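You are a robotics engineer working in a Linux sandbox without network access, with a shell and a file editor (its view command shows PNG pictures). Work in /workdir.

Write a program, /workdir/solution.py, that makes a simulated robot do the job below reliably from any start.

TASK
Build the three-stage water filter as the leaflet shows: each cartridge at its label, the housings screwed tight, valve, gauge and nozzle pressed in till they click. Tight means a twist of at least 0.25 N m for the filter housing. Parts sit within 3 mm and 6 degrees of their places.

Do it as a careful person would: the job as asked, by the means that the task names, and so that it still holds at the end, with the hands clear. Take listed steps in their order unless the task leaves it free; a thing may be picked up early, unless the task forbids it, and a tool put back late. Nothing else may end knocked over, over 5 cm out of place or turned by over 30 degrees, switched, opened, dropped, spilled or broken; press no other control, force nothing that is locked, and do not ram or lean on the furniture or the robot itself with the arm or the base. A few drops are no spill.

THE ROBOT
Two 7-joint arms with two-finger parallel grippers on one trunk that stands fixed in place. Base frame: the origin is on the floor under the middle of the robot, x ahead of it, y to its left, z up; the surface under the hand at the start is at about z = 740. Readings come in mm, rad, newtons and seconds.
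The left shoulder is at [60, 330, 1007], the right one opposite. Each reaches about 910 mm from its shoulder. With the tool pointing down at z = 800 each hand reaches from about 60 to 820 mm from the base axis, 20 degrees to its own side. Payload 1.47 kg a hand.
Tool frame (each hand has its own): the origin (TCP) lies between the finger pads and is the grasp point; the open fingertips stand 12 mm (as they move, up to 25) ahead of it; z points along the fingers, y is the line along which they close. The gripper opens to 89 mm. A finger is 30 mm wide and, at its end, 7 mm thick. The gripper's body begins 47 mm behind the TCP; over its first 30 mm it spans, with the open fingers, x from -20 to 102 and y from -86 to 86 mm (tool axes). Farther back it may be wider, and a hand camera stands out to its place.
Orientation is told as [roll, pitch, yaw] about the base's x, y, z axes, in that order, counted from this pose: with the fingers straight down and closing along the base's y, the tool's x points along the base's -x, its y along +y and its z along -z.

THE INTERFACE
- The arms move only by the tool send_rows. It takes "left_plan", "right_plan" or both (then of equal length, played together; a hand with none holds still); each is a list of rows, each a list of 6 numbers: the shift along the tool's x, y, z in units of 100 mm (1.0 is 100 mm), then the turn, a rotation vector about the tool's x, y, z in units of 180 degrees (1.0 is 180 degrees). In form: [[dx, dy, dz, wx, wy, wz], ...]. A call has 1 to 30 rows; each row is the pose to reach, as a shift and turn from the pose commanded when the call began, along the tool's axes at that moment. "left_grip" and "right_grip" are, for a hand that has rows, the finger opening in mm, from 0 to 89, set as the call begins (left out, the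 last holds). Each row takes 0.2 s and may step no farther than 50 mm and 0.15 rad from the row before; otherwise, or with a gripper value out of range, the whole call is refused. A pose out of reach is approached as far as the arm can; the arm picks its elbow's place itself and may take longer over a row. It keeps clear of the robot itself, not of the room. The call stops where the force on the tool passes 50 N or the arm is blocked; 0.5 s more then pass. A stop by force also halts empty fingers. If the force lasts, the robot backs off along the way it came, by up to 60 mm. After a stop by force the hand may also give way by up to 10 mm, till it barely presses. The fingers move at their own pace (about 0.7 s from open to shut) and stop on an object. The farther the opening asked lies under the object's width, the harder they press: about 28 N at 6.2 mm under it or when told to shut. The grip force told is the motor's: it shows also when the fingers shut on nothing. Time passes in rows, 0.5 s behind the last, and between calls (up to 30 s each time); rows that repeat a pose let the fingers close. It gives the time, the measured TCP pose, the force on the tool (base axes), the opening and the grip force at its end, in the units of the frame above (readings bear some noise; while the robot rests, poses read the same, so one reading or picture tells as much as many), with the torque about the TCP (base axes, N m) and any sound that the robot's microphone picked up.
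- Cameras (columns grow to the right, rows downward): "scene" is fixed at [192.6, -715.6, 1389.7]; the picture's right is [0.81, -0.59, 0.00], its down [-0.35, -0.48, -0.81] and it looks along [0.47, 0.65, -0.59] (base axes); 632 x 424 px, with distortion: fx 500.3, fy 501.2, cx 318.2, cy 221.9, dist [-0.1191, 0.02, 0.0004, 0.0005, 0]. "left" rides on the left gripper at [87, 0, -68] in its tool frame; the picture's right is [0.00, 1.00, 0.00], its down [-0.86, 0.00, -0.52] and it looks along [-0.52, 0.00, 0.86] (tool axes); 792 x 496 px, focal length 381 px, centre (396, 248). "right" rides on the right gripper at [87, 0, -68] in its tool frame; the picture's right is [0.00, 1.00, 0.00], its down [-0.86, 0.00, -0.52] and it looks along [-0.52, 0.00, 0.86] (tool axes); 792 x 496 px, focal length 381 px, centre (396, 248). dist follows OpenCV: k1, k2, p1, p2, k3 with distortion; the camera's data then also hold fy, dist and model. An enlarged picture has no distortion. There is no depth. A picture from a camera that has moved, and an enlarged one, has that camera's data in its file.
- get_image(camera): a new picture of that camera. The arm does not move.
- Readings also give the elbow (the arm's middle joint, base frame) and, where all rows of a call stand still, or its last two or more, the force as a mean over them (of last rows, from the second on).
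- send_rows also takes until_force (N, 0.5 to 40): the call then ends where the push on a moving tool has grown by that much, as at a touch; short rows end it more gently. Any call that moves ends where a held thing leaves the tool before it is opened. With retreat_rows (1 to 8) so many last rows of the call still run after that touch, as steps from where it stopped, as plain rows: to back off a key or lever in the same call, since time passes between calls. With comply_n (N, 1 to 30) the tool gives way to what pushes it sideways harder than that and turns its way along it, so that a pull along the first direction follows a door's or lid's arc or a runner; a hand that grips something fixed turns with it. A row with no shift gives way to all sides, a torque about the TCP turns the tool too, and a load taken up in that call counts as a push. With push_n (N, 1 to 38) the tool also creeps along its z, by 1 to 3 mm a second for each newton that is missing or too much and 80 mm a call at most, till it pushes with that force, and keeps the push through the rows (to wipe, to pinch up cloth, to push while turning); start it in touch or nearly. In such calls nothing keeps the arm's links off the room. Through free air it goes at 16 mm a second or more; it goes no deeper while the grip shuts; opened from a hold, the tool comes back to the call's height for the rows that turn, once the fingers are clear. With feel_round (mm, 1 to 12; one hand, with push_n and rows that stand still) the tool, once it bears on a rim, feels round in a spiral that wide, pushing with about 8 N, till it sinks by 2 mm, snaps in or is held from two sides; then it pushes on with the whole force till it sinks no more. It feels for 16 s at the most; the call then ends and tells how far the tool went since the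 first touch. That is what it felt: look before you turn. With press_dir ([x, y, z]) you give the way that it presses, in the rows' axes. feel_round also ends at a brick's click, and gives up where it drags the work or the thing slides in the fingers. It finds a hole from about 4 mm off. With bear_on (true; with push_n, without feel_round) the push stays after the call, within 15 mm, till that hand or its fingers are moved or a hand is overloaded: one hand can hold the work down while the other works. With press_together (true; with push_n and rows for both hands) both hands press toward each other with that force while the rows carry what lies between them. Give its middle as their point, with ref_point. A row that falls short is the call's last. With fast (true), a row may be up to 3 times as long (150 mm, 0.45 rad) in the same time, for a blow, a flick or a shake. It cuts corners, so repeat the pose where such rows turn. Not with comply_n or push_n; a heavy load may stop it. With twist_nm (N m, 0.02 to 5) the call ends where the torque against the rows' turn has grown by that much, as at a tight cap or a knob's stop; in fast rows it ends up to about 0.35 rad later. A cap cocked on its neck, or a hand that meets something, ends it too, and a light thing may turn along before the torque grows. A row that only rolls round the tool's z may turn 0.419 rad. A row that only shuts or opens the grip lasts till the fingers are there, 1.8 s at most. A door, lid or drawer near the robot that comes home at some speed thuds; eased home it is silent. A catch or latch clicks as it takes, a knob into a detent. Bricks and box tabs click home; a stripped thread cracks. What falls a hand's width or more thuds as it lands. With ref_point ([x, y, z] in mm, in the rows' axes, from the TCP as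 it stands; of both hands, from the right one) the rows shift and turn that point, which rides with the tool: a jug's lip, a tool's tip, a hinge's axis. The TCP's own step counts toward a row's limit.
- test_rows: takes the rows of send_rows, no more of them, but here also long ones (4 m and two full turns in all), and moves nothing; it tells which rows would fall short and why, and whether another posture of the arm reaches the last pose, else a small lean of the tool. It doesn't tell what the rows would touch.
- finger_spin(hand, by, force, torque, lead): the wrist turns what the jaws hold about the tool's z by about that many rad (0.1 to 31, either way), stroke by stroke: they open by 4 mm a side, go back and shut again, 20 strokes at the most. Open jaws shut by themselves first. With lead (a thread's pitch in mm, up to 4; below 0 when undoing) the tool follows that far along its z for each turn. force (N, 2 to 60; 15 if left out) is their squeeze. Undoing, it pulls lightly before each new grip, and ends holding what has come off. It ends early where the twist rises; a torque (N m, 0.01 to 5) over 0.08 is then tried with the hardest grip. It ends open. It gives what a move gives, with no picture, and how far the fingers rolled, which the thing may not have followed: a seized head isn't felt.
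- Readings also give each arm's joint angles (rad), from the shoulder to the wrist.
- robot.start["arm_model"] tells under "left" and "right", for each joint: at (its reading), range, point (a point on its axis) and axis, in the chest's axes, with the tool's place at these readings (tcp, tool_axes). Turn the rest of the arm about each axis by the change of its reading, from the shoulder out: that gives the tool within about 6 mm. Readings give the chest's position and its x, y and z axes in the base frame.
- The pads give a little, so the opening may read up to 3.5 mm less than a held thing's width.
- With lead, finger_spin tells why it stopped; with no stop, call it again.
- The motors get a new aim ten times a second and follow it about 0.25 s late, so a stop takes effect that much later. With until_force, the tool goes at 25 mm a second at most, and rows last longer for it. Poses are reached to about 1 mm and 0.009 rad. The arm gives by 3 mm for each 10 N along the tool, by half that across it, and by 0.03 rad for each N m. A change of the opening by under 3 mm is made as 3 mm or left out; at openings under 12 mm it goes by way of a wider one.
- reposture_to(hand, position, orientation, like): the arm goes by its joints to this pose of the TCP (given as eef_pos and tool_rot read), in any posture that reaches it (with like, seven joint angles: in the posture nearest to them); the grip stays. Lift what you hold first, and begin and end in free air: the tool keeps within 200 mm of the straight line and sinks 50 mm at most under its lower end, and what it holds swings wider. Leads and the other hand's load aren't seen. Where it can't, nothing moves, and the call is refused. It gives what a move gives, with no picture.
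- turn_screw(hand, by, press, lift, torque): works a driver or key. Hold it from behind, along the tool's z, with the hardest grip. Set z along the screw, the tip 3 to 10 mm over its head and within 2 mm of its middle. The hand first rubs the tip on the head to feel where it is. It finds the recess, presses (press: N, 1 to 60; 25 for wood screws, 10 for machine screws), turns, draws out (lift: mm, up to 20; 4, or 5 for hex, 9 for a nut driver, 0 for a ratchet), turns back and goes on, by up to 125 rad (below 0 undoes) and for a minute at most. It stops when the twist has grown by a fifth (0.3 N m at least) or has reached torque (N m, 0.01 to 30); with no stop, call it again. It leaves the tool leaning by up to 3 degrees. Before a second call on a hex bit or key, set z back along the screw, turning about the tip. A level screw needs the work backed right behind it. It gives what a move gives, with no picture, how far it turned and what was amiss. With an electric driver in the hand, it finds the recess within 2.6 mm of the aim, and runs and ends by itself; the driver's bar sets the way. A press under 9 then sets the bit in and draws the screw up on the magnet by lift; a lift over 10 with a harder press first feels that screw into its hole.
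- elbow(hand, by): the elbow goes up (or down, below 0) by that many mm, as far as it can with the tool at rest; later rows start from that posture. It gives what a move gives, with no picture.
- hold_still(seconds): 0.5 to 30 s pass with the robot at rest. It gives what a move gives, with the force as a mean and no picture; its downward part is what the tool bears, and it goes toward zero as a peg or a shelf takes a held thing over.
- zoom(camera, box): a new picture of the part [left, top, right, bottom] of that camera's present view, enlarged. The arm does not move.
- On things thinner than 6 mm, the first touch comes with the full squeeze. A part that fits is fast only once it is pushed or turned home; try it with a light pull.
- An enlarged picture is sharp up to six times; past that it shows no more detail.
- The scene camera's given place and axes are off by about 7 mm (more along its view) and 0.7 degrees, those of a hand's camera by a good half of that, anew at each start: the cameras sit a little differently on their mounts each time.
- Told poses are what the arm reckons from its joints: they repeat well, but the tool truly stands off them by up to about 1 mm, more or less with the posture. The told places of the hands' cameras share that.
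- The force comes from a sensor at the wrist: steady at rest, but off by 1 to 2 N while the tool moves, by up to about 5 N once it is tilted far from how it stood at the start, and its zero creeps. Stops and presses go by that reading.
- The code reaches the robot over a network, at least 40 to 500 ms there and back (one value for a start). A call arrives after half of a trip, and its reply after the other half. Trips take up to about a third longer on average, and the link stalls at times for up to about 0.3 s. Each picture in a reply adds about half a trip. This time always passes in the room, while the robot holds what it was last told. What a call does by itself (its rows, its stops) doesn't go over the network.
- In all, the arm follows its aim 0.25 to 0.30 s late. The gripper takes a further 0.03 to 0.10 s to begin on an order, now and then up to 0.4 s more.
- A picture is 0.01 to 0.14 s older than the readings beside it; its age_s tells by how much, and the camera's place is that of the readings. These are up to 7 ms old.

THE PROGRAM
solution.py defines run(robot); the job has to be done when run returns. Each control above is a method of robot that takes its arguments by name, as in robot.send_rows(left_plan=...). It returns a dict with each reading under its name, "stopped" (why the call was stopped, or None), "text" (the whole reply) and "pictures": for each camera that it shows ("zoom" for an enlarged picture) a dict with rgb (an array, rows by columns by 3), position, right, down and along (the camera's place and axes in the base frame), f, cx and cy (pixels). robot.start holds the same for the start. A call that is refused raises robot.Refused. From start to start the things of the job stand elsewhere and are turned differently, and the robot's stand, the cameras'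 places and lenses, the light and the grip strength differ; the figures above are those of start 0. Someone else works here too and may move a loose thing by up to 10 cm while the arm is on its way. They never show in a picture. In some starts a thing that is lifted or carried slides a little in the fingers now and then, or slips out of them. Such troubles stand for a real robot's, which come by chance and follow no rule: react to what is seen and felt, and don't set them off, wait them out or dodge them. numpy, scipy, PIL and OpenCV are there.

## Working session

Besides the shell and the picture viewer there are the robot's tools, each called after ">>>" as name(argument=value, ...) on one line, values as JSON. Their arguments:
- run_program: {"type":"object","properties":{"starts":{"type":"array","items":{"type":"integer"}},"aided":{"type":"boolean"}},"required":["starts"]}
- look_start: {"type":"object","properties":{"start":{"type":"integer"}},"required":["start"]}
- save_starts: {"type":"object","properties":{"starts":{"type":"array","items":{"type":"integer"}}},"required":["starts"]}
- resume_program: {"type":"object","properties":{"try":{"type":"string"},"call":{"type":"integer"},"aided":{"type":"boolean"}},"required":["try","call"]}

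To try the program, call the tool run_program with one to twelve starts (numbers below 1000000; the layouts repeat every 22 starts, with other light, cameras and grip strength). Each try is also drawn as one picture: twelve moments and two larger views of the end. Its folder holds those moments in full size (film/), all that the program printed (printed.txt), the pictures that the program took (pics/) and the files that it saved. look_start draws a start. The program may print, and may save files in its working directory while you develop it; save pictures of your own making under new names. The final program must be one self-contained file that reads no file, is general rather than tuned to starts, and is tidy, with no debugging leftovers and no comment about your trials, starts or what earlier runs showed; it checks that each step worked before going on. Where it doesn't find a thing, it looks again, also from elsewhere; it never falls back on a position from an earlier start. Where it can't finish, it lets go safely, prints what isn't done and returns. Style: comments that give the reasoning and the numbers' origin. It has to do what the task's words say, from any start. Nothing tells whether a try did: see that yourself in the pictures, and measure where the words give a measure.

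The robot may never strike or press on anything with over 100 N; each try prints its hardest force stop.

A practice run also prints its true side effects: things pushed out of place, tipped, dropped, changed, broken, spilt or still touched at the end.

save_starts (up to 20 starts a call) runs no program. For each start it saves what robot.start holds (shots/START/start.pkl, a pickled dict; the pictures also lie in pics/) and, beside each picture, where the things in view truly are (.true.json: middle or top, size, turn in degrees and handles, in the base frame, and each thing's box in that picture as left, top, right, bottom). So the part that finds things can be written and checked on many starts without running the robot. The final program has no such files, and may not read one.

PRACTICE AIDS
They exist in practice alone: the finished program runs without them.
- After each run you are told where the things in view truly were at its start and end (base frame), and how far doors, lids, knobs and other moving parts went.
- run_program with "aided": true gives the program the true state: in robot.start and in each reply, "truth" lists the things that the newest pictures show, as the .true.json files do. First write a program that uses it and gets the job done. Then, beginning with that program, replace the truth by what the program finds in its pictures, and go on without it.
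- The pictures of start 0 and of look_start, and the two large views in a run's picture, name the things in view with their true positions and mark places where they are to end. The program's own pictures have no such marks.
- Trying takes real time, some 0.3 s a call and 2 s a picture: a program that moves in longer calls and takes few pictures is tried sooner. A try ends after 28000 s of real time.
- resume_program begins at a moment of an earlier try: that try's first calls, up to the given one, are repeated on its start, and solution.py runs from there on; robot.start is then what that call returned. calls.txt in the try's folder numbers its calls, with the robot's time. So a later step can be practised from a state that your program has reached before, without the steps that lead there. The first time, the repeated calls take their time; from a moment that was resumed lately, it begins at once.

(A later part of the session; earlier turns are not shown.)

```bash
cd /workdir && sed -n 1,340p src/p7_job.py
```

```text
# ---------------------------------------------------------------------------
# Keeping track of the things, and getting about among them.
# ---------------------------------------------------------------------------

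# What there is to find. Those things come first that hide or hold others.
STOCK = [LEAFLET, HOLDER, FITTING_BLOCK, TUBE_BLOCK, *[RING] * 3, *CARTRIDGES.values(),
         *[HOUSING] * 3, VALVE, GAUGE, NOZZLE, *[TUBE] * 3]
IN_REACH = (150, -1050), (1150, 1050)
OVER_LEAFLET = 1020.0  # the leaflet is the tallest thing; its top stands at 1004
SURE, DOUBTFUL = 0.2, 0.12  # things have a merit of 0.25 to 0.7 where they are, and near 0 elsewhere


def viewpoint(eye, yaw, lean):
    """The tool pose that puts its camera at `eye`. At a lean of 31 degrees that looks straight down."""
    attitude = turn(z=rad(yaw)) @ pose(TOOL_DOWN) @ turn(y=rad(lean))
    return shift(*eye) @ attitude @ shift(*-CAMERA[:3, 3])


def backed(stance):
    return stance.tool @ shift(z=-stance.back)


class Bench:
    """The table with what is known to be on it, and the two arms."""

    def __init__(self, robot):
        self.arms = [Arm(robot, "left"), Arm(robot, "right")]
        self.things = []
        self.room = Room(self.arms, self.things, OVER_LEAFLET)
        self.manifold = self.table = None

    def all_of(self, kind):
        return [thing for thing in self.things if thing.kind is kind]

    # --- getting about ---

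    def go(self, arm, tool, joints=None):
        """Takes an arm to a pose: straight if that is near, else up, across and down."""
        (joints,), _ = arm.chain.solve(tool, joints)
        if not self.room.straight(arm, tool, joints):
            self.rise(arm)
            for stop in self.room.route(arm, self.room.clear_above(arm, tool, joints)[1]):
                arm.swing(stop)
        arm.line(tool)

    def rise(self, arm):
        arm.line(self.room.clear_above(arm, arm.aim, arm.joints)[0])

    def park(self, *arms):
        for arm in arms:
            if apart(arm.pose, parking(arm)) > 20:
                self.go(arm, parking(arm))

    def use(self, arm):
        """Only one arm at a time is over the table."""
        self.park(*(other for other in self.arms if other is not arm))

    def hover(self, stance, height=HOVER):
        arm = stance.arm
        self.use(arm)
        arm.grip(stance.opening)
        self.go(arm, raised(backed(stance), height), stance.joints)

    def withdraw(self, stance):
        """Lets go of what the hand holds, and leaves it by the planned way."""
        arm = stance.arm
        arm.load = None
        arm.grip(stance.opening)
        if stance.back:
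            arm.line(arm.aim @ shift(z=-stance.back), 8)
        arm.line(raised(arm.aim, HOVER), 10)

    # --- looking ---

    def pictures_from(self, arm, tools):
        """Pictures from those of some poses that an arm can take safely."""
        views = []
        for tool in tools:
            joints, good = arm.chain.solve(tool)
            if good[0] and (self.room.clearance(arm, tool, joints)[:, 0] > (AMPLE - 5, -5)).all():
                self.use(arm)
                self.go(arm, tool)
                if not arm.load and arm.opening < WIDEST - 5:
                    arm.grip(WIDEST)
                views.append(arm.picture())
        return views

    def overview(self, aside=0.0):
        """Eight pictures from 460 mm above the table, which show each place in reach at least twice."""
        return [view for arm in self.arms for view in self.pictures_from(arm, [
            viewpoint((x - abs(aside), arm.side * y + aside, 1200), 180, 31)
            for x, y in ((480, 560), (780, 520), (780, 170), (480, 170))])]

    def look_round(self, arm, spot, distance, count):
        """Pictures of a spot, from sides that differ as much as the arm allows."""
        tools = [viewpoint(spot, yaw, lean) @ CAMERA @ shift(z=-distance) @ inverse(CAMERA)
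                 for lean in (45, 0, 60, 20) for yaw in range(180, 540, 30)]
        joints, good = arm.chain.solve(tools)
        good &= (self.room.clearance(arm, tools, joints).T > (AMPLE - 5, -5)).all(1)
        tools, chosen = [tool for tool, fine in zip(tools, good) if fine], []
        while tools and len(chosen) < count:
            chosen.append(max(tools, key=lambda tool: min((apart(tool @ CAMERA, other @ CAMERA) for other in chosen), default=0)))
        return self.pictures_from(arm, sorted(chosen, key=lambda tool: wrap(yaw_of(tool))))

    def nearest_arm(self, spot):
        return min(self.arms, key=lambda arm: np.linalg.norm(arm.chain.shoulder - spot))

    def survey(self):
        """Finds the manifold, calibrates both cameras on it, and then finds all the rest."""
        for arm in self.arms:
            arm.line(raised(arm.aim, max(0, OVER_LEAFLET + 90 - arm.pose[2, 3])))
        views = []
        for aside in (0, 70, -70):
            views = views[-8:] + self.overview(aside)
            plan = Plan(views, [], *IN_REACH)
            self.table = plan.table()
            found = [plan.search(kind, self.table) for kind in (MANIFOLD, LEAFLET)]
            if min(worth for worth, _ in found) > SURE:
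                break
        else:
            raise Trouble("the manifold and the leaflet are not to be seen")
        self.manifold, leaflet = (thing for _, thing in found)
        self.manifold.fitted = True
        self.things += [self.manifold, leaflet]
        self.room.cruise = CRUISE
        middle = apply(self.manifold.pose, (0, 0, DECK))
        close = [view for arm in self.arms[::-1] for view in self.look_round(arm, middle + (0, 50 * arm.side, 0), 270, 4)]
        calibrate(self.arms, self.manifold, views + close)
        self.things.remove(leaflet)
        self.take_stock(views, *IN_REACH)
        for aside in (70, -70):
            if self.missing():
                self.take_stock(self.overview(aside), *IN_REACH)
        return close

    def missing(self):
        return list((collections.Counter(STOCK) - collections.Counter(thing.kind for thing in self.things)).elements())

    def take_stock(self, views, low, high, fallen=False):
        """Forgets the things that new pictures show to be gone, and looks for all that are missing."""
        for thing in list(self.things):
            if not thing.fitted and all(thing is not arm.load for arm in self.arms) and self.gone(thing, views):
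                self.things.remove(thing)
        for kind in self.missing():
            worth, thing = Plan(views, self.things, low, high).search(kind, self.table, fallen)
            if worth > SURE:
                self.things.append(thing)

    def gone(self, thing, views, doubt=3.0):
        """Whether pictures show that a thing is not where it was. If it is there, its pose is refined."""
        others = [other for other in self.things if other is not thing]
        some = thing.skin[::len(thing.kind.skin) // 30]
        views = best_views(thing, [view for view in views if view.sees(some, others).mean() > 0.4], others) if views else []
        if not views:
            return False
        found = Thing(thing.kind, thing.pose)
        fit(found, views, others, (doubt, doubt, 0, 0, 0, doubt / max(thing.kind.radius, 40)))
        if merit(found, views, others) < DOUBTFUL:
            return True
        thing.pose = found.pose
        return False

    def search_near(self, spot):
        """Looks for what is missing: round a spot first, and then all over the table."""
        spot = np.array([*spot[:2], TABLE])
        self.take_stock(self.look_round(self.nearest_arm(spot), spot, 360, 4), spot[:2] - 260, spot[:2] + 260, True)
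        if self.missing():
            self.take_stock(self.overview(), *IN_REACH, True)


# ---------------------------------------------------------------------------
# Handling single things.
# ---------------------------------------------------------------------------



class Hands(Bench):
    """Picking things up and setting them down."""

    def grips(self, thing):
        if thing.kind is not RING:
            return rod_grips(thing)
        holder, peg, side = self.holder_of(thing), self.peg_under(thing), self.raised_side(thing)
        frame = turn(z=yaw_of(holder.pose) + math.pi / 2) if holder else np.eye(4)
        sides = [(bool(holder) * 0.5 * abs(spin[1, 0]), (frame @ spin)[:3, 0]) for spin in ROUND[::2]]
        return ring_grips(thing, sides if side is None else [(0, side)], TABLE if peg is None else peg[2])

    def holder_of(self, ring):
        return next((holder for holder in self.all_of(HOLDER) if holder.distance(ring.middle) < 8), None)

    def peg_under(self, ring):
        """The top of the holder's post or the manifold's boss that a ring lies on, if any."""
        pegs = [apply(holder.pose, (x, 0, PEG_TOP)) for holder in self.all_of(HOLDER) for x in POSTS]
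        pegs += [apply(self.manifold.pose, (x, 0, BOSS_TOP)) for x in BOSSES]
        return next((peg for peg in pegs if np.linalg.norm(peg - ring.middle) < 22), None)

    def raised_side(self, ring):
        """The side at which a ring stands up, if it does. Round a peg it can lie flat only within
        2.1 mm of the middle, and its offset is seen better than its tilt."""
        peg = self.peg_under(ring)
        if peg is not None and np.linalg.norm((peg - ring.middle)[:2]) > 3:
            return unit((peg - ring.middle) * (1, 1, 0))
        return unit(-ring.pose[:3, 2] * (1, 1, 0)) if tilt_of(ring.pose) > rad(8) else None

    def come_to(self, thing, plan):
        """Hovers over a thing, ready to grip it. It may have been moved since it was last seen."""
        for _ in range(3):
            move = plan()
            if not move:
                raise Trouble(f"there is no way to move the {thing.kind.name}")
            self.hover(move.pick)
            view, before = move.pick.arm.picture(), thing.pose
            for other in [other for other in self.things if not other.fitted and apart(other.pose, before) < 200]:
                if self.gone(other, [view]):
                    raise Trouble(f"the {other.kind.name} is not where it was", other)
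            change = thing.pose @ inverse(before)
            if np.linalg.norm(apply(change, move.pick.tool[:3, 3]) - move.pick.tool[:3, 3]) < 3:
                return move._replace(pick=move.pick._replace(tool=change @ move.pick.tool))
        raise Trouble(f"the {thing.kind.name} does not keep still")

    def reach_in(self, stance):
        """Goes from the hover to the grip, stopping at any touch."""
        arm = stance.arm
        arm.line(raised(backed(stance), arm.aim[2, 3] - backed(stance)[2, 3]))
        for tool in (backed(stance), stance.tool) if stance.back else (stance.tool,):
            if arm.touch(tool, 5, 2.5) and apart(arm.pose, tool) > 2.5:
                raise Trouble("the fingers met something on their way")
        arm.settle(stance.tool)

    @staticmethod
    def close_on(arm, thing, held, least, most):
        """Shuts the fingers, which have to stop between two openings."""
        arm.grip(0)
        if not least < arm.opening < most:
            raise Trouble(f"the fingers did not close on the {thing.kind.name}")
        arm.load, arm.held = thing, held

    def take(self, thing, plan):
        """Picks a thing up as `plan` says, and returns the arm."""
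        move = self.come_to(thing, plan)
        arm = move.pick.arm
        if thing.kind is RING:
            for push in (0, 2, 4):
                if self.holder_of(thing) and self.raised_side(thing) is None:
                    self.cock(thing, move.pick, push)
                    move = self.come_to(thing, plan)
                    arm = move.pick.arm
            self.reach_in(move.pick)
            # The ring is 4 mm high, so the fingertips have to be right down; yet they must not drag.
            if arm.touch(raised(arm.aim, -7), 2, 0.6):
                arm.follow([raised(arm.aim, 0.5)])
            self.close_on(arm, thing, inverse(arm.pose) @ thing.pose, 4.2, 16)
        else:
            # The pads' give hides up to 3.5 mm, and a part may roll to a narrower side.
            self.reach_in(move.pick)
            self.close_on(arm, thing, move.grip.held, max(5, move.grip.width - 10), move.grip.width + 6)
        if arm.touch(raised(arm.aim, 30), 14, 3):
            raise Trouble(f"the {thing.kind.name} is stuck")
        return arm

    def cock(self, ring, stance, push):
        """A ring lies too close round its peg for a finger to get inside. So one finger pushes its
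        wall inward and upward, till that side rides on top of the peg."""
        arm, peg = stance.arm, self.peg_under(ring)
        side = unit((stance.tool[:3, :3] @ (0, 1, 0)) * (1, 1, 0))
        side *= np.sign(side @ (stance.tool[:3, 3] - ring.middle))

        def finger(reach, height):
            return ring_tool(peg + (height - PEG_TOP) * UP, side, pose(stance.tool[:3, :3]), reach, 66)

        arm.grip(66)
        self.reach_in(stance._replace(tool=finger(33, 12), back=0))
        arm.line(finger(27, 12.5), 3)
        arm.line(finger(20.5 - push, 21.8), 1.9)
        arm.line(raised(arm.aim, HOVER), 12)
        view = arm.picture()
        self.gone(self.holder_of(ring), [view], 4)
        ring.pose = shift(*self.peg_under(ring) - 4 * side - 1.5 * UP) @ turn(*rad(4) * np.cross(side, UP))
        fit(ring, [view], self.things, (4, 4, 1, 0.04, 0.04, 0))

    def measure_load(self, arm, view):
        """Finds how a part really sits in the fingers. They keep it in their middle plane, but in
        that plane it may have slid or swung. A ring may tip about the line along which it is held."""
        thing, axis = arm.load, arm.load.pose[:3, 2]
        if thing.kind is RING:
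            frame = arm.pose @ shift(z=fingertip(arm.opening))
            doubts = (1.5, 1, 1, 0.08, 0.04, 0), (4, 1.5, 3, 0.3, 0.15, 0)
        else:
            sideways = unit(np.cross(arm.pose[:3, 1], axis))
            pads = apply(arm.pose, (0, 0, fingertip(arm.opening) - PAD))
            frame = pose(np.column_stack([sideways, np.cross(axis, sideways), axis]),
                         thing.pose[:3, 3] + axis * (axis @ (pads - thing.pose[:3, 3])))
            spin = thing.kind.one_sided
            doubts = (0.8, 0.4, 1.2, 0.008, 0.03, 0.2 * spin), (3, 0.4, 8, 0.01, 0.2, 0.4 * spin)
        others = [other for other in self.things if other is not thing]
        firm, slid = (Thing(thing.kind, thing.pose) for _ in doubts)
        for guess, doubt in zip((firm, slid), doubts):
            fit(guess, [view], others, doubt, frame)
        better = (edge_share(slid, [view], others) or 0) > (edge_share(firm, [view], others) or 0) + 0.06
        thing.pose = (slid if better else firm).pose
        arm.held = inverse(arm.pose) @ thing.pose

    @staticmethod
    def present_grip(arm):
        """The grip by which the load is aimed. A ring counts as lying flat at the height of the
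        fingertips, as it falls flat when it is let go."""
        if arm.load.kind is not RING:
            return Grip(0, arm.pose, arm.held, arm.opening + 1)
        tips = apply(arm.pose, [(x, 0, fingertip(arm.opening)) for x in (-PAD, PAD)])[:, 2].min()
        return Grip(0, arm.pose, inverse(arm.pose) @ shift(*arm.load.middle[:2], tips), 6)

    def put(self, arm, goals, rise=HOVER):
        """The stance in which an arm's load gets to one of some poses."""
        stance = self.room.put(arm, arm.load, self.present_grip(arm), goals, rise)
        if not stance:
            raise Trouble(f"the {arm.load.kind.name} is held so that it can't be set down")
        return stance

    def table_poses(self, thing):
        """Groups of poses in which a thing could rest on the free table, with room all round for a
        hand. Its present attitude comes first, and the places that both arms reach best."""
        spots = np.array([(x, y, TABLE + 10.0) for x in range(340, 700, 20) for y in range(-400, 401, 20)
                          if cv2.pointPolygonTest(self.table, (x, y), True) > 60])
        room = np.min([other.distance(spots) for other in self.things if other is not thing], 0)
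        costs, chosen = 3 * ramp(room, 130, 50) + np.hypot(spots[:, 0] - 460, spots[:, 1] / 1.5) / 150, []
        for i in np.argsort(costs):
            if room[i] > 55 and all(np.linalg.norm(spots[i] - spot) > 110 for spot in chosen):
                chosen.append(spots[i])
        rests = [rest for rest, _ in thing.kind.rests if rest[2, 2] > -0.5 and apply(rest, thing.kind.fine)[:, 2].min() < 1]
        if thing.kind is RING:
            rests = [shift(z=3)]
        elif abs(thing.pose[2, 2]) < 0.25:
            rests.insert(0, shift(*-thing.middle[:2], -apply(thing.pose, thing.kind.fine)[:, 2].min()) @ thing.pose)
        for rest, spot in itertools.product(rests, chosen[:3]):
            yield [shift(*spot[:2], TABLE) @ spin @ rest for spin in ROUND[::2]]

    def set_down(self, arm, goals):
        """Sets the load down gently on the table, and sees where it has come to rest."""
```

```bash
cd /workdir && sed -n 340,700p src/p7_job.py; cat dev/shim.py
```

```text
        """Sets the load down gently on the table, and sees where it has come to rest."""
        thing, stance = arm.load, self.put(arm, goals)
        self.go(arm, raised(stance.tool, 40), stance.joints)
        arm.touch(raised(stance.tool, -8), 3)
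        arm.follow([raised(arm.aim, 0.5)])
        thing.pose = arm.pose @ self.present_grip(arm).held
        self.withdraw(stance)
        thing.pose = raised(thing.pose, TABLE - apply(thing.pose, thing.kind.fine)[:, 2].min())
        if self.gone(thing, [arm.picture()], 6):
            raise Trouble(f"the {thing.kind.name} has rolled away", thing)

    def from_above(self, thing, tips, width, spins=ROUND, turning=0.0):
        """A move in which an upright hand takes a standing part, its fingertips `tips` mm over
        that part's foot, and turns it where it stands."""
        grips = [grip_at(0, thing.pose @ shift(z=tips + PAD) @ spin @ pose(TOOL_DOWN), width, thing.pose) for spin in spins]
        move = self.room.move(thing, grips, [(0, thing.pose @ turn(z=turning))], HOVER)
        if not move:
            raise Trouble(f"no hand gets at the {thing.kind.name} from above")
        return move

    def feel_top(self, thing):
        """Sets shut fingers on a standing part. Returns the arm and how high the part's foot is."""
        top = thing.kind.fine[:, 2].max()
        stance = self.from_above(thing, top + 6, 0).pick._replace(opening=0, back=0)
        arm = stance.arm
        self.hover(stance, 10)
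        arm.touch(raised(stance.tool, -20), 3)
        return arm, arm.pose[2, 3] - fingertip(0) - top


# ---------------------------------------------------------------------------
# The job.
# ---------------------------------------------------------------------------

CHEAP = 3.2      # a move that costs more strains the arm or passes close by things
TIGHT = 0.45     # N m: the 0.25 asked for, and room for the thread's friction and the sensor's error
HARDEST = 46.0   # N: push fits take up to 45, and the robot stops at 50
ATTEMPTS = 8


class Place:
    """Where a part belongs. Over the manifold's foot, its lower end meets what guides it at the
    height `entry`, is let go at `rest`, and ends at `home`."""

    def __init__(self, kind, frame, entry, rest, home):
        self.kind, self.frame, self.entry, self.rest, self.home = kind, frame, entry, rest, home
        self.thing, self.done = None, False
        self.goals = [(0, raised(frame, rest) @ spin) for spin in ROUND]
        self.rise = max(entry - rest + 28, HOVER)


def upright(where):
    """The attitude nearest to a pose's in which its z axis points up."""
    axis = np.cross(where[:3, 2], UP)
    return turn(*unit(axis) * tilt_of(where)) @ pose(where[:3, :3])


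class Job(Hands):
    def __init__(self, robot):
        super().__init__(robot)
        self.places = []
        self.lost = []  # where things were last seen

    def lay_out(self, views):
        """The places in the leaflet's order. Each cartridge has the colour of its label."""
        def at(x, y=0.0, facing=0.0):
            return self.manifold.pose @ shift(x, y) @ turn(z=rad(facing))

        def share(label, colour):
            points = apply(self.manifold.pose, label.skin(3))
            return sum(view.sample(view.colours[colour], view.project(points)[0])[view.sees(points, self.things)].sum(dtype=float)
                       for view in views)

        colours = max(itertools.permutations(CARTRIDGES), key=lambda order: np.prod([1 + share(*pair) for pair in zip(LABELS, order)]))
        tube_top = DECK + 88
        self.places = [
            *(Place(RING, at(x), BOSS_TOP, BOSS_TOP + 3, DECK) for x in BOSSES),
            *(Place(TUBE, at(x), BOSS_TOP, DECK, DECK) for x in BOSSES),
            *(Place(CARTRIDGES[colour], at(x), tube_top, BOSS_TOP, BOSS_TOP) for x, colour in zip(BOSSES, colours)),
            *(Place(HOUSING, at(x), tube_top, BOSS_TOP - 3, DECK + RING_HEIGHT) for x in BOSSES),
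            *(Place(kind, at(*port, facing), PORT_TOP, PORT_TOP - 4.5, PORT_TOP - STEM)
              for kind, port, facing in ((VALVE, VALVE_PORT, -90), (GAUGE, GAUGE_PORT, 0), (NOZZLE, NOZZLE_PORT, 0)))]

    # --- getting a part into a hand ---

    def direct(self, thing, place, room=None, limit=9.0):
        """The move straight to a place. A ring that leans steeply has to be laid flat first."""
        if thing.kind is RING and tilt_of(thing.pose) > rad(22):
            return None
        return (room or self.room).move(thing, self.grips(thing), place.goals, place.rise, limit)

    def detour(self, thing, place, room, limit):
        """A stopover on the table from which a part goes to its place easily: the plan for the way
        there, and the poses that will do."""
        room = Room(self.arms, [other for other in room.things if other is not thing])
        for poses in itertools.islice(self.table_poses(thing), 6):
            alike = abs(poses[0][2, 2]) > 0.5 and not thing.kind.one_sided
            onward = [self.direct(Thing(thing.kind, where), place, room, CHEAP) for where in poses[:1 if alike else None]]
            goals = [(move.cost / 2, where) for move, where in zip(itertools.cycle(onward), poses) if move]
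            for grips in (self.grips, loose_grips)[:1 if thing.kind is RING else 2] if goals else ():
                def plan(grips=grips, goals=goals):
                    return self.room.move(thing, grips(thing), goals, HOVER, limit)

                if plan():
                    return plan, goals
        return None

    def bring_near(self, thing, place, room):
        """Takes a part to a stopover if that makes its way easier. Says whether it has a way then."""
        direct = self.direct(thing, place, room)
        if direct and direct.cost < CHEAP:
            return True
        detour = self.detour(thing, place, room, direct.cost if direct else 9.0)
        if detour:
            plan, goals = detour
            self.set_down(self.take(thing, plan), goals)
        return bool(direct or detour)

    def prepare(self):
        """The housings will bar the way to fittings that lie behind the manifold, so those are
        fetched beforehand. One that is hemmed in may be free once another has gone."""
        places = [place for place in self.places if place.kind in (VALVE, GAUGE, NOZZLE)]
        built = [Thing(HOUSING, raised(place.frame, place.home)) for place in self.places if place.kind is HOUSING]
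        staying = (MANIFOLD, LEAFLET, HOLDER, TUBE_BLOCK, FITTING_BLOCK, VALVE, GAUGE, NOZZLE)
        for _ in range(2):
            for place in list(places):
                room = Room(self.arms, built + [thing for thing in self.things if thing.kind in staying])
                if all(self.bring_near(thing, place, room) for thing in self.all_of(place.kind)):
                    places.remove(place)

    def fetch(self, place):
        """Takes a part for a place, and returns the arm. One that lies on the manifold is in the way."""
        loose = [thing for thing in self.all_of(place.kind) if not thing.fitted]
        if not loose:
            raise Trouble(f"no {place.kind.name} is to be seen")
        loose = [thing for thing in loose if self.manifold.distance(thing.skin).min() < 3] or loose
        thing = min(loose, key=lambda thing: getattr(self.direct(thing, place), "cost", 99)) if len(loose) > 1 else loose[0]
        self.bring_near(thing, place, self.room)
        return self.take(thing, lambda: self.direct(thing, place))

    # --- fitting it ---

    def mouth(self, place, view):
        """Where a part's lower end has to enter, as seen in the same picture as the part: so the
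        errors of the arm and the camera cancel. A core tube may lean in its bore."""
        manifold = Thing(MANIFOLD, self.manifold.pose)
        fit(manifold, [view], [thing for thing in self.things if thing is not self.manifold], (0.8, 0.8, 0.5, 0, 0, 0))
        foot = manifold.pose @ inverse(self.manifold.pose) @ place.frame
        if place.kind in CARTRIDGES.values():
            tube = min(self.all_of(TUBE), key=lambda tube: apart(tube.pose, foot))
            tube.pose = raised(foot, DECK)
            fit(tube, [view], self.things, (0.3, 0.3, 0.3, 0.015, 0.015, 0), raised(foot, BOSS_TOP - 7))
            return apply(tube.pose, (0, 0, place.entry - DECK)), foot[:3, 3]
        return apply(foot, (0, 0, place.entry)), foot[:3, 3]

    def insert(self, arm, place):
        """Aims the load at its place, lowers it by feel, and lets it go."""
        thing, goals = arm.load, place.goals
        for gap in (28, 8, 8):
            stance = self.put(arm, goals, place.rise)
            over = raised(stance.tool, place.entry - place.rest + gap + 8 * (thing.kind is RING))
            self.go(arm, over, stance.joints)
            view = arm.picture()
            self.measure_load(arm, view)
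            if thing.kind is RING and tilt_of(thing.pose) > rad(25):
                raise Trouble("the seal ring hangs askew")
            mouth, foot = self.mouth(place, view)
            held = self.present_grip(arm).held
            now = arm.pose @ held
            attitude = upright(now)
            goals = [(3 * twisted(spin, np.eye(4)), shift(*foot + place.rest * UP) @ attitude @ spin) for spin in ROUND]
            if gap < 28 and tilt_of(now) < rad(3) and np.linalg.norm((now[:3, 3] - mouth)[:2]) < 4:
                break

        def tool(point):
            return shift(*point) @ attitude @ inverse(held)

        arm.settle(tool(mouth + (12 if thing.kind is RING else 4) * UP))
        if thing.kind is RING:
            # The inner finger comes to rest on the boss, and from there the ring falls round it.
            arm.touch(tool(mouth - 3 * UP), 2, 0.8)
        else:
            self.lower(arm, foot[2] + place.rest, [tool(mouth - 6 * UP), tool(foot + (place.rest - 4) * UP)])
        arm.follow([raised(arm.aim, 0.5)])
        self.withdraw(stance)
        self.see_in_place(thing, place, arm.picture(), place.home if thing.kind is RING else place.rest)
        place.thing, thing.fitted = thing, True

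    @staticmethod
    def lower(arm, height, way):
        """Lowers the load till it rests. Where a rim holds it up, the hand feels round for the hole."""
        for tool in way:
            if arm.touch(tool, 3.5):
                break
        for _ in range(3):
            if arm.load.pose[2, 3] < height + 1.8:
                return
            arm.follow([arm.aim] * 2, push_n=9, feel_round=4, press_dir=(-arm.aim[2, :3]).tolist())
            arm.follow([raised(arm.aim, 3)])
            arm.touch(raised(arm.aim, height - 4 - arm.load.pose[2, 3]), 3.5)
        if arm.load.pose[2, 3] > height + 3:
            raise Trouble(f"the {arm.load.kind.name} does not go into its place")

    def see_in_place(self, thing, place, view, height):
        """Makes sure that a part stands at its place, and finds which way it faces."""
        others = [other for other in self.things if other is not thing]
        seat, spin = raised(place.frame, height), thing.kind.one_sided
        guesses = [Thing(thing.kind, seat @ way) for way in (ROUND[::2] if spin else ROUND[:1])]
        for guess in guesses:
            fit(guess, [view], others, (0.8, 0.8, 1, 0.02, 0.02, 0.2 * spin), seat)
        best = max(guesses, key=lambda guess: merit(guess, [view], others))
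        worth = merit(best, [view], others)
        if thing.kind is RING:
            cocked = [Thing(RING, seat @ way @ shift(3, 0, 7.5) @ turn(y=rad(16))) for way in ROUND[::3]]
            for guess in cocked:
                fit(guess, [view], others, (3, 3, 1, 0.06, 0.06, 0))
            guess = max(cocked, key=lambda guess: merit(guess, [view], others))
            if merit(guess, [view], others) > worth + 0.03 and tilt_of(guess.pose) > rad(8):
                thing.pose = guess.pose
                raise Trouble("the seal ring lies cocked on its boss")
        if worth < DOUBTFUL:
            raise Trouble(f"the {thing.kind.name} is not at its place", thing)
        thing.pose = shift(*seat[:3, 3]) @ upright(best.pose)

    def tighten(self, place):
        """Screws a housing down on its ring. The thread's pitch is 3 mm."""
        thing = place.thing
        stance = self.from_above(thing, 76, 54).pick
        arm = stance.arm
        self.hover(stance, 40)
        self.reach_in(stance)
        for _ in range(2):
            tight = "torque" in arm.call("finger_spin", None, hand=arm.name, by=22, force=20, torque=TIGHT, lead=3)
            if tight:
                break
        self.withdraw(stance)
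        thing.pose = raised(place.frame, place.home)
        if not tight:
            raise Trouble("the housing does not come tight")

    def turn_and_press(self, place):
        """Turns a fitting the way the leaflet shows, and presses it in. It is held by its thin top,
        so that the fingertips bear on its shoulder where the push is more than the grip can hold."""
        thing = place.thing
        tips, width, spins = {VALVE: (56, 12, ROUND), NOZZLE: (50, 8, ROUND[::12])}[thing.kind]
        move = self.from_above(thing, tips, width, spins, wrap(yaw_of(place.frame) - yaw_of(thing.pose)))
        arm = move.pick.arm
        self.hover(move.pick, 45)
        self.reach_in(move.pick)
        self.close_on(arm, thing, move.grip.held, width - 4, width + 4)
        # The wrist's last joint says which way round is within its range.
        error = wrap(yaw_of(place.frame) - yaw_of(thing.pose))
        error += 2 * math.pi * round((move.pick.joints[6] - move.put.joints[6] - error) / (2 * math.pi))
        start = arm.aim
        for share in (1 / 3, 2 / 3, 1) if abs(error) > 1.5 else (1,):
            arm.line(start @ turn(z=-share * error))
        self.press(arm)
        self.withdraw(move.pick)
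        self.see_in_place(thing, place, arm.picture(), place.home)

    @staticmethod
    def press(arm):
        """Presses down, 5 N more at a time, till there is a click, and eases off."""
        clicks, idle = arm.clicks, arm.force[2]
        for _ in range(30):
            push = arm.force[2] - idle
            if push > HARDEST or arm.clicks > clicks and push > 8:
                break
            arm.follow([raised(arm.aim, -GIVE * min(5, HARDEST + 1.5 - push))])
        arm.line(arm.pose)

    def finish(self, place):
        """Screws or presses home a part that stands in its place, and feels whether it is down."""
        thing = place.thing
        if thing.kind is HOUSING:
            self.tighten(place)
        elif thing.kind.one_sided:
            for _ in range(3):
                self.turn_and_press(place)
                if abs(wrap(yaw_of(place.frame) - yaw_of(thing.pose))) < rad(3):
                    break
        if place.home != place.rest and thing.kind is not RING:
            arm, foot = self.feel_top(thing)
            if thing.kind is GAUGE:
                height = arm.pose[2, 3]
                self.press(arm)
                foot += arm.pose[2, 3] - height
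                thing.pose = raised(place.frame, place.home)
            arm.line(raised(arm.aim, 20))
            if abs(foot - TABLE - place.home) > 2.5:
                raise Trouble(f"the {thing.kind.name} is {foot - TABLE - place.home:.0f} mm short of home")

    def fill(self, place):
        if not place.thing:
            arm = next((arm for arm in self.arms if arm.load), None) or self.fetch(place)
            self.insert(arm, place)
        self.finish(place)
        place.done = True

    # --- when something goes wrong ---

    def free_hand(self, arm):
        """Leaves an arm empty and above the things."""
        if arm.load and not arm.load.fitted:
            self.rise(arm)
            self.set_down(arm, [(i, where) for i, poses in enumerate(self.table_poses(arm.load)) for where in poses])
        arm.load = None
        if apart(arm.pose, parking(arm)) > 20:
            arm.grip(arm.opening + 14)
            self.rise(arm)

    def recover(self):
        """Frees the hands, and looks where the trouble was."""
        spot = self.lost.pop() if self.lost else max(self.arms, key=lambda arm: apart(arm.pose, parking(arm))).pose[:3, 3]
        for arm in self.arms:
            self.free_hand(arm)
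        self.search_near(spot)

    def persist(self, step, *arguments):
        """Does a step. After trouble it recovers and tries anew."""
        for attempt in range(ATTEMPTS):
            try:
                if attempt:
                    self.recover()
                return step(*arguments)
            except Trouble as trouble:
                print(f"Trying again, as {trouble}.")
                if trouble.lost:
                    self.things.remove(trouble.lost)
                    self.lost.append(trouble.lost.middle)
                    for place in self.places:
                        if place.thing is trouble.lost:
                            place.thing, place.done = None, False
        raise Trouble(f"{ATTEMPTS} attempts have failed")

    def build(self):
        self.lay_out(self.survey())
        for place in self.places:
            if place is self.places[3]:
                self.persist(self.prepare)
            self.persist(self.fill, place)


def run(robot):
    job = Job(robot)
    try:
        job.build()
    except Trouble as trouble:
        print(f"Giving up, as {trouble}. Not fitted:", ", ".join(place.kind.name for place in job.places if not place.done))
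    job.park(*job.arms)


# ======================= development shim =======================
import pickle, time, sys, traceback
np.set_printoptions(precision=1, suppress=True, linewidth=200)
KINDS = {k.name: k for k in [MANIFOLD, *STOCK]}
class Dev:
    calls = 0; pics = []; job = None; truth = {}; pending = None; t = 0; depth = 0
def log(*a): print('  ' * Dev.depth + ' '.join(str(x) for x in a))
def snap():
    return [(t.kind.name, t.pose.copy(), t.fitted) for t in Dev.job.things]
def flush():
    if Dev.pending is not None:
        Dev.pending['after'] = snap(); Dev.pending = None
def err(thing):
    T = Dev.truth.get(thing.kind.name) or []
    if not T: return ''
    c = min(T, key=lambda x: np.linalg.norm(np.array(x['centre']) - thing.middle))
    return f"err {thing.middle - np.array(c['centre'])} tilt {math.degrees(tilt_of(thing.pose)):.0f}/{c['tilt']} yaw {math.degrees(yaw_of(thing.pose)):.0f}/{c['yaw']}"
class Proxy:
    def __init__(s, r):
        s._r = r; s.Refused = r.Refused; s.start = dict(r.start)
    def __getattr__(s, name):
        def f(**kw):
            flush()
            try: rep = getattr(s._r, name)(**kw)
            except s._r.Refused as e:
                Dev.calls += 1; log('#', Dev.calls, name, 'REFUSED', str(e)[:200]); raise
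            Dev.calls += 1; Dev.t = rep.get('time', Dev.t)
            h = kw.get('hand') or kw.get('camera') or ('left' if 'left_plan' in kw else 'right')
            if name == 'get_image':
                Dev.truth = {}
                for t in rep.get('truth') or []: Dev.truth.setdefault(t['name'], []).append(t)
                a = [a for a in Dev.job.arms if a.name == h][0]; p = dict(rep['pictures'][h]); p['rgb'] = cv2.imencode('.png', p['rgb'])[1]
                Dev.pending = dict(call=Dev.calls, pic=p, arm=h, pose=a.pose.copy(), opening=a.opening, mounting=a.mounting.copy(), before=snap(), truth=rep.get('truth'), where=sys._getframe(2).f_code.co_name, load=a.load and Dev.job.things.index(a.load))
                Dev.pics.append(Dev.pending); log('#', Dev.calls, 'picture', len(Dev.pics) - 1, h, Dev.pending['where'])
            else:
                opt = {k: (round(v, 2) if isinstance(v, float) else v) for k, v in kw.items() if k not in ('left_plan', 'right_plan', 'hand', 'position', 'orientation', 'like', 'press_dir')}
                extra = [l for l in rep['text'].split('\n') if l and not l.startswith(('left_', 'right_', 'chest', 'time', 'left joints', 'right joints', 'stopped'))]
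                log('#', Dev.calls, f'{Dev.t:.0f}s', h[0].upper(), name[:4], len(kw.get(h + '_plan', '')) or '', opt or '', np.array(rep[h + '_eef_pos']), 'F', np.array(rep[h + '_wrist_force']), 'Tz', rep[h + '_ft_torque'][2], 'w', rep[h + '_grip_width'], (rep['stopped'] or '')[:230], extra or '')
            return rep
        return f
def traced(cls, name, say):
    old = cls.__dict__[name]; static = isinstance(old, staticmethod); old = old.__func__ if static else old
    def new(*a, **k):
        log('>', name, *[x.kind.name for x in a if isinstance(x, (Thing, Place))]); Dev.depth += 1
        try: r = old(*a, **k)
        finally: Dev.depth -= 1
        if say: log('<', name, say(r, *a))
        return r
    setattr(cls, name, staticmethod(new) if static else new)
def lean_of(T): return round(math.degrees(math.acos(min(1, -T[2, 2]))))
def mv(m): return m and f'{m.pick.arm.name} lean {lean_of(m.pick.tool)}/{lean_of(m.put.tool)} cost {m.cost:.1f} w {m.grip.width:.0f} o {m.pick.opening:.0f} back {m.pick.back}/{m.put.back}'
traced(Hands, 'come_to', lambda r, s, t, p: f'{mv(r)} {err(t)}')
traced(Hands, 'cock', lambda r, s, t, *a: f'off {t.middle - s.peg_under(t) if s.peg_under(t) is not None else None} {err(t)}')
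traced(Hands, 'measure_load', lambda r, s, a, v: f'{a.load.pose[:3,3]} share {edge_share(a.load,[v],s.things) or 0:.2f} {err(a.load)}')
traced(Job, 'mouth', lambda r, s, p, v: f'{r[0] - p.frame[:3,3]}')
traced(Job, 'see_in_place', lambda r, s, t, p, v, h: f'merit {merit(t,[v],s.things):.2f} {err(t)}')
traced(Bench, 'take_stock', lambda r, s, *a: f'missing {[k.name for k in s.missing()]}')
traced(Hands, 'feel_top', lambda r, *a: f'{r[1] - TABLE:.1f}')
for c, n in ((Job, 'insert'), (Job, 'lower'), (Job, 'tighten'), (Job, 'turn_and_press'), (Job, 'press'), (Job, 'recover'), (Hands, 'set_down'), (Hands, 'take'), (Job, 'prepare')): traced(c, n, None)
_gone = Bench.gone
def gone(s, thing, views, *a):
    before = thing.middle; r = _gone(s, thing, views, *a); d = np.linalg.norm(thing.middle - before)
    if r or d > 1.5: log('gone?', thing.kind.name, r, f'moved {d:.1f}', err(thing))
    return r
Bench.gone = gone
def save_state(j, tag):
    st = dict(things=snap(), table=j.table, mount=[a.mounting for a in j.arms], model=j.arms[0].robot.start['arm_model'], call=Dev.calls,
              places=[(p.kind.name, p.frame, p.entry, p.rest, p.home, j.things.index(p.thing) if p.thing in j.things else None, p.done) for p in j.places])
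    pickle.dump(st, open(f'state{Dev.calls}.pkl', 'wb')); print(f'== {tag} call {Dev.calls} t {Dev.t:.0f} cpu {time.process_time():.0f}')
_persist = Job.persist
def persist(s, step, *a):
    if a and isinstance(a[0], Place) and a[0].done: return
    if s.places: save_state(s, ''.join(f' {s.places.index(p)} {p.kind.name}' for p in a if isinstance(p, Place)))
    if a and isinstance(a[0], Place) and s.places.index(a[0]) >= UNTIL: raise KeyboardInterrupt
    return _persist(s, step, *a)
Job.persist = persist
_init = Job.__init__
def init(s, robot):
    _init(s, robot); Dev.job = s
    if RESUME:
        st = pickle.load(open(RESUME, 'rb')); Dev.calls = st['call']
        for k, p, f in st['things']: t = Thing(KINDS[k], p); t.fitted = f; s.things.append(t)
        s.manifold, s.table, s.room.cruise = s.things[0], st['table'], CRUISE
        for a, m in zip(s.arms, st['mount']): a.mounting = m
        for k, fr, e, r, h, i, d in st['places']:
            p = Place(KINDS[k], fr, e, r, h); p.thing, p.done = None if i is None else s.things[i], d; s.places.append(p)
        s.survey = lambda: None; s.lay_out = lambda v: None
        if s.places[3].done: s.prepare = lambda: None
Job.__init__ = init
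_run = run
def run(robot):
    r = Proxy(robot)
    if RESUME: r.start['arm_model'] = pickle.load(open(RESUME, 'rb'))['model']
    out = sys.stdout; f = open('log.txt', 'w')
    class Tee:
        def write(s, x):
            f.write(x); f.flush()
            if x.startswith(('Trying', 'Giving', 'Not ', 'Traceback', 'END')): out.write(f'[{Dev.calls}] ' + x + '\n')
        def flush(s): pass
    sys.stdout = Tee()
    try: _run(r)
    except KeyboardInterrupt: pass
    except Exception: print(traceback.format_exc())
    finally:
        print(f'END calls {Dev.calls} t {Dev.t:.0f} cpu {time.process_time():.0f} pics {len(Dev.pics)}'); sys.stdout = out; flush(); pickle.dump(Dev.pics, open('pics.pkl', 'wb'))
```

```bash
cd /workdir; cat dev/lg.sh; ls runs | tail -5; ls runs/034 | head -40; grep '^==' runs/034/log.txt
```

```text
#!/bin/bash
# lg.sh run from to : compact log between call numbers
awk -v a=$2 -v b=$3 '{ if (match($0,/# [0-9]+ /)) n=substr($0,RSTART+2,RLENGTH-3)+0; if (n>=a && n<=b) print }' /workdir/runs/$1*/log.txt | sed -E "s/stopped in row [0-9]+ \((left|right) hand\): the force on the tool changed.*/TOUCH/; s/; the commanded pose.*//; s/'until_force'/u/; s/'(left|right)_grip'/g/; s/ +/ /g; s/ Tz -?0\.0[0-4]? / /" | grep -v -E "${4:-repo|pictures_from}" | cut -c1-260
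031_start20
031_start21
032_start0
033_start0
034_start0ls: cannot access 'runs/034': No such file or directory
grep: runs/034/log.txt: No such file or directory
```

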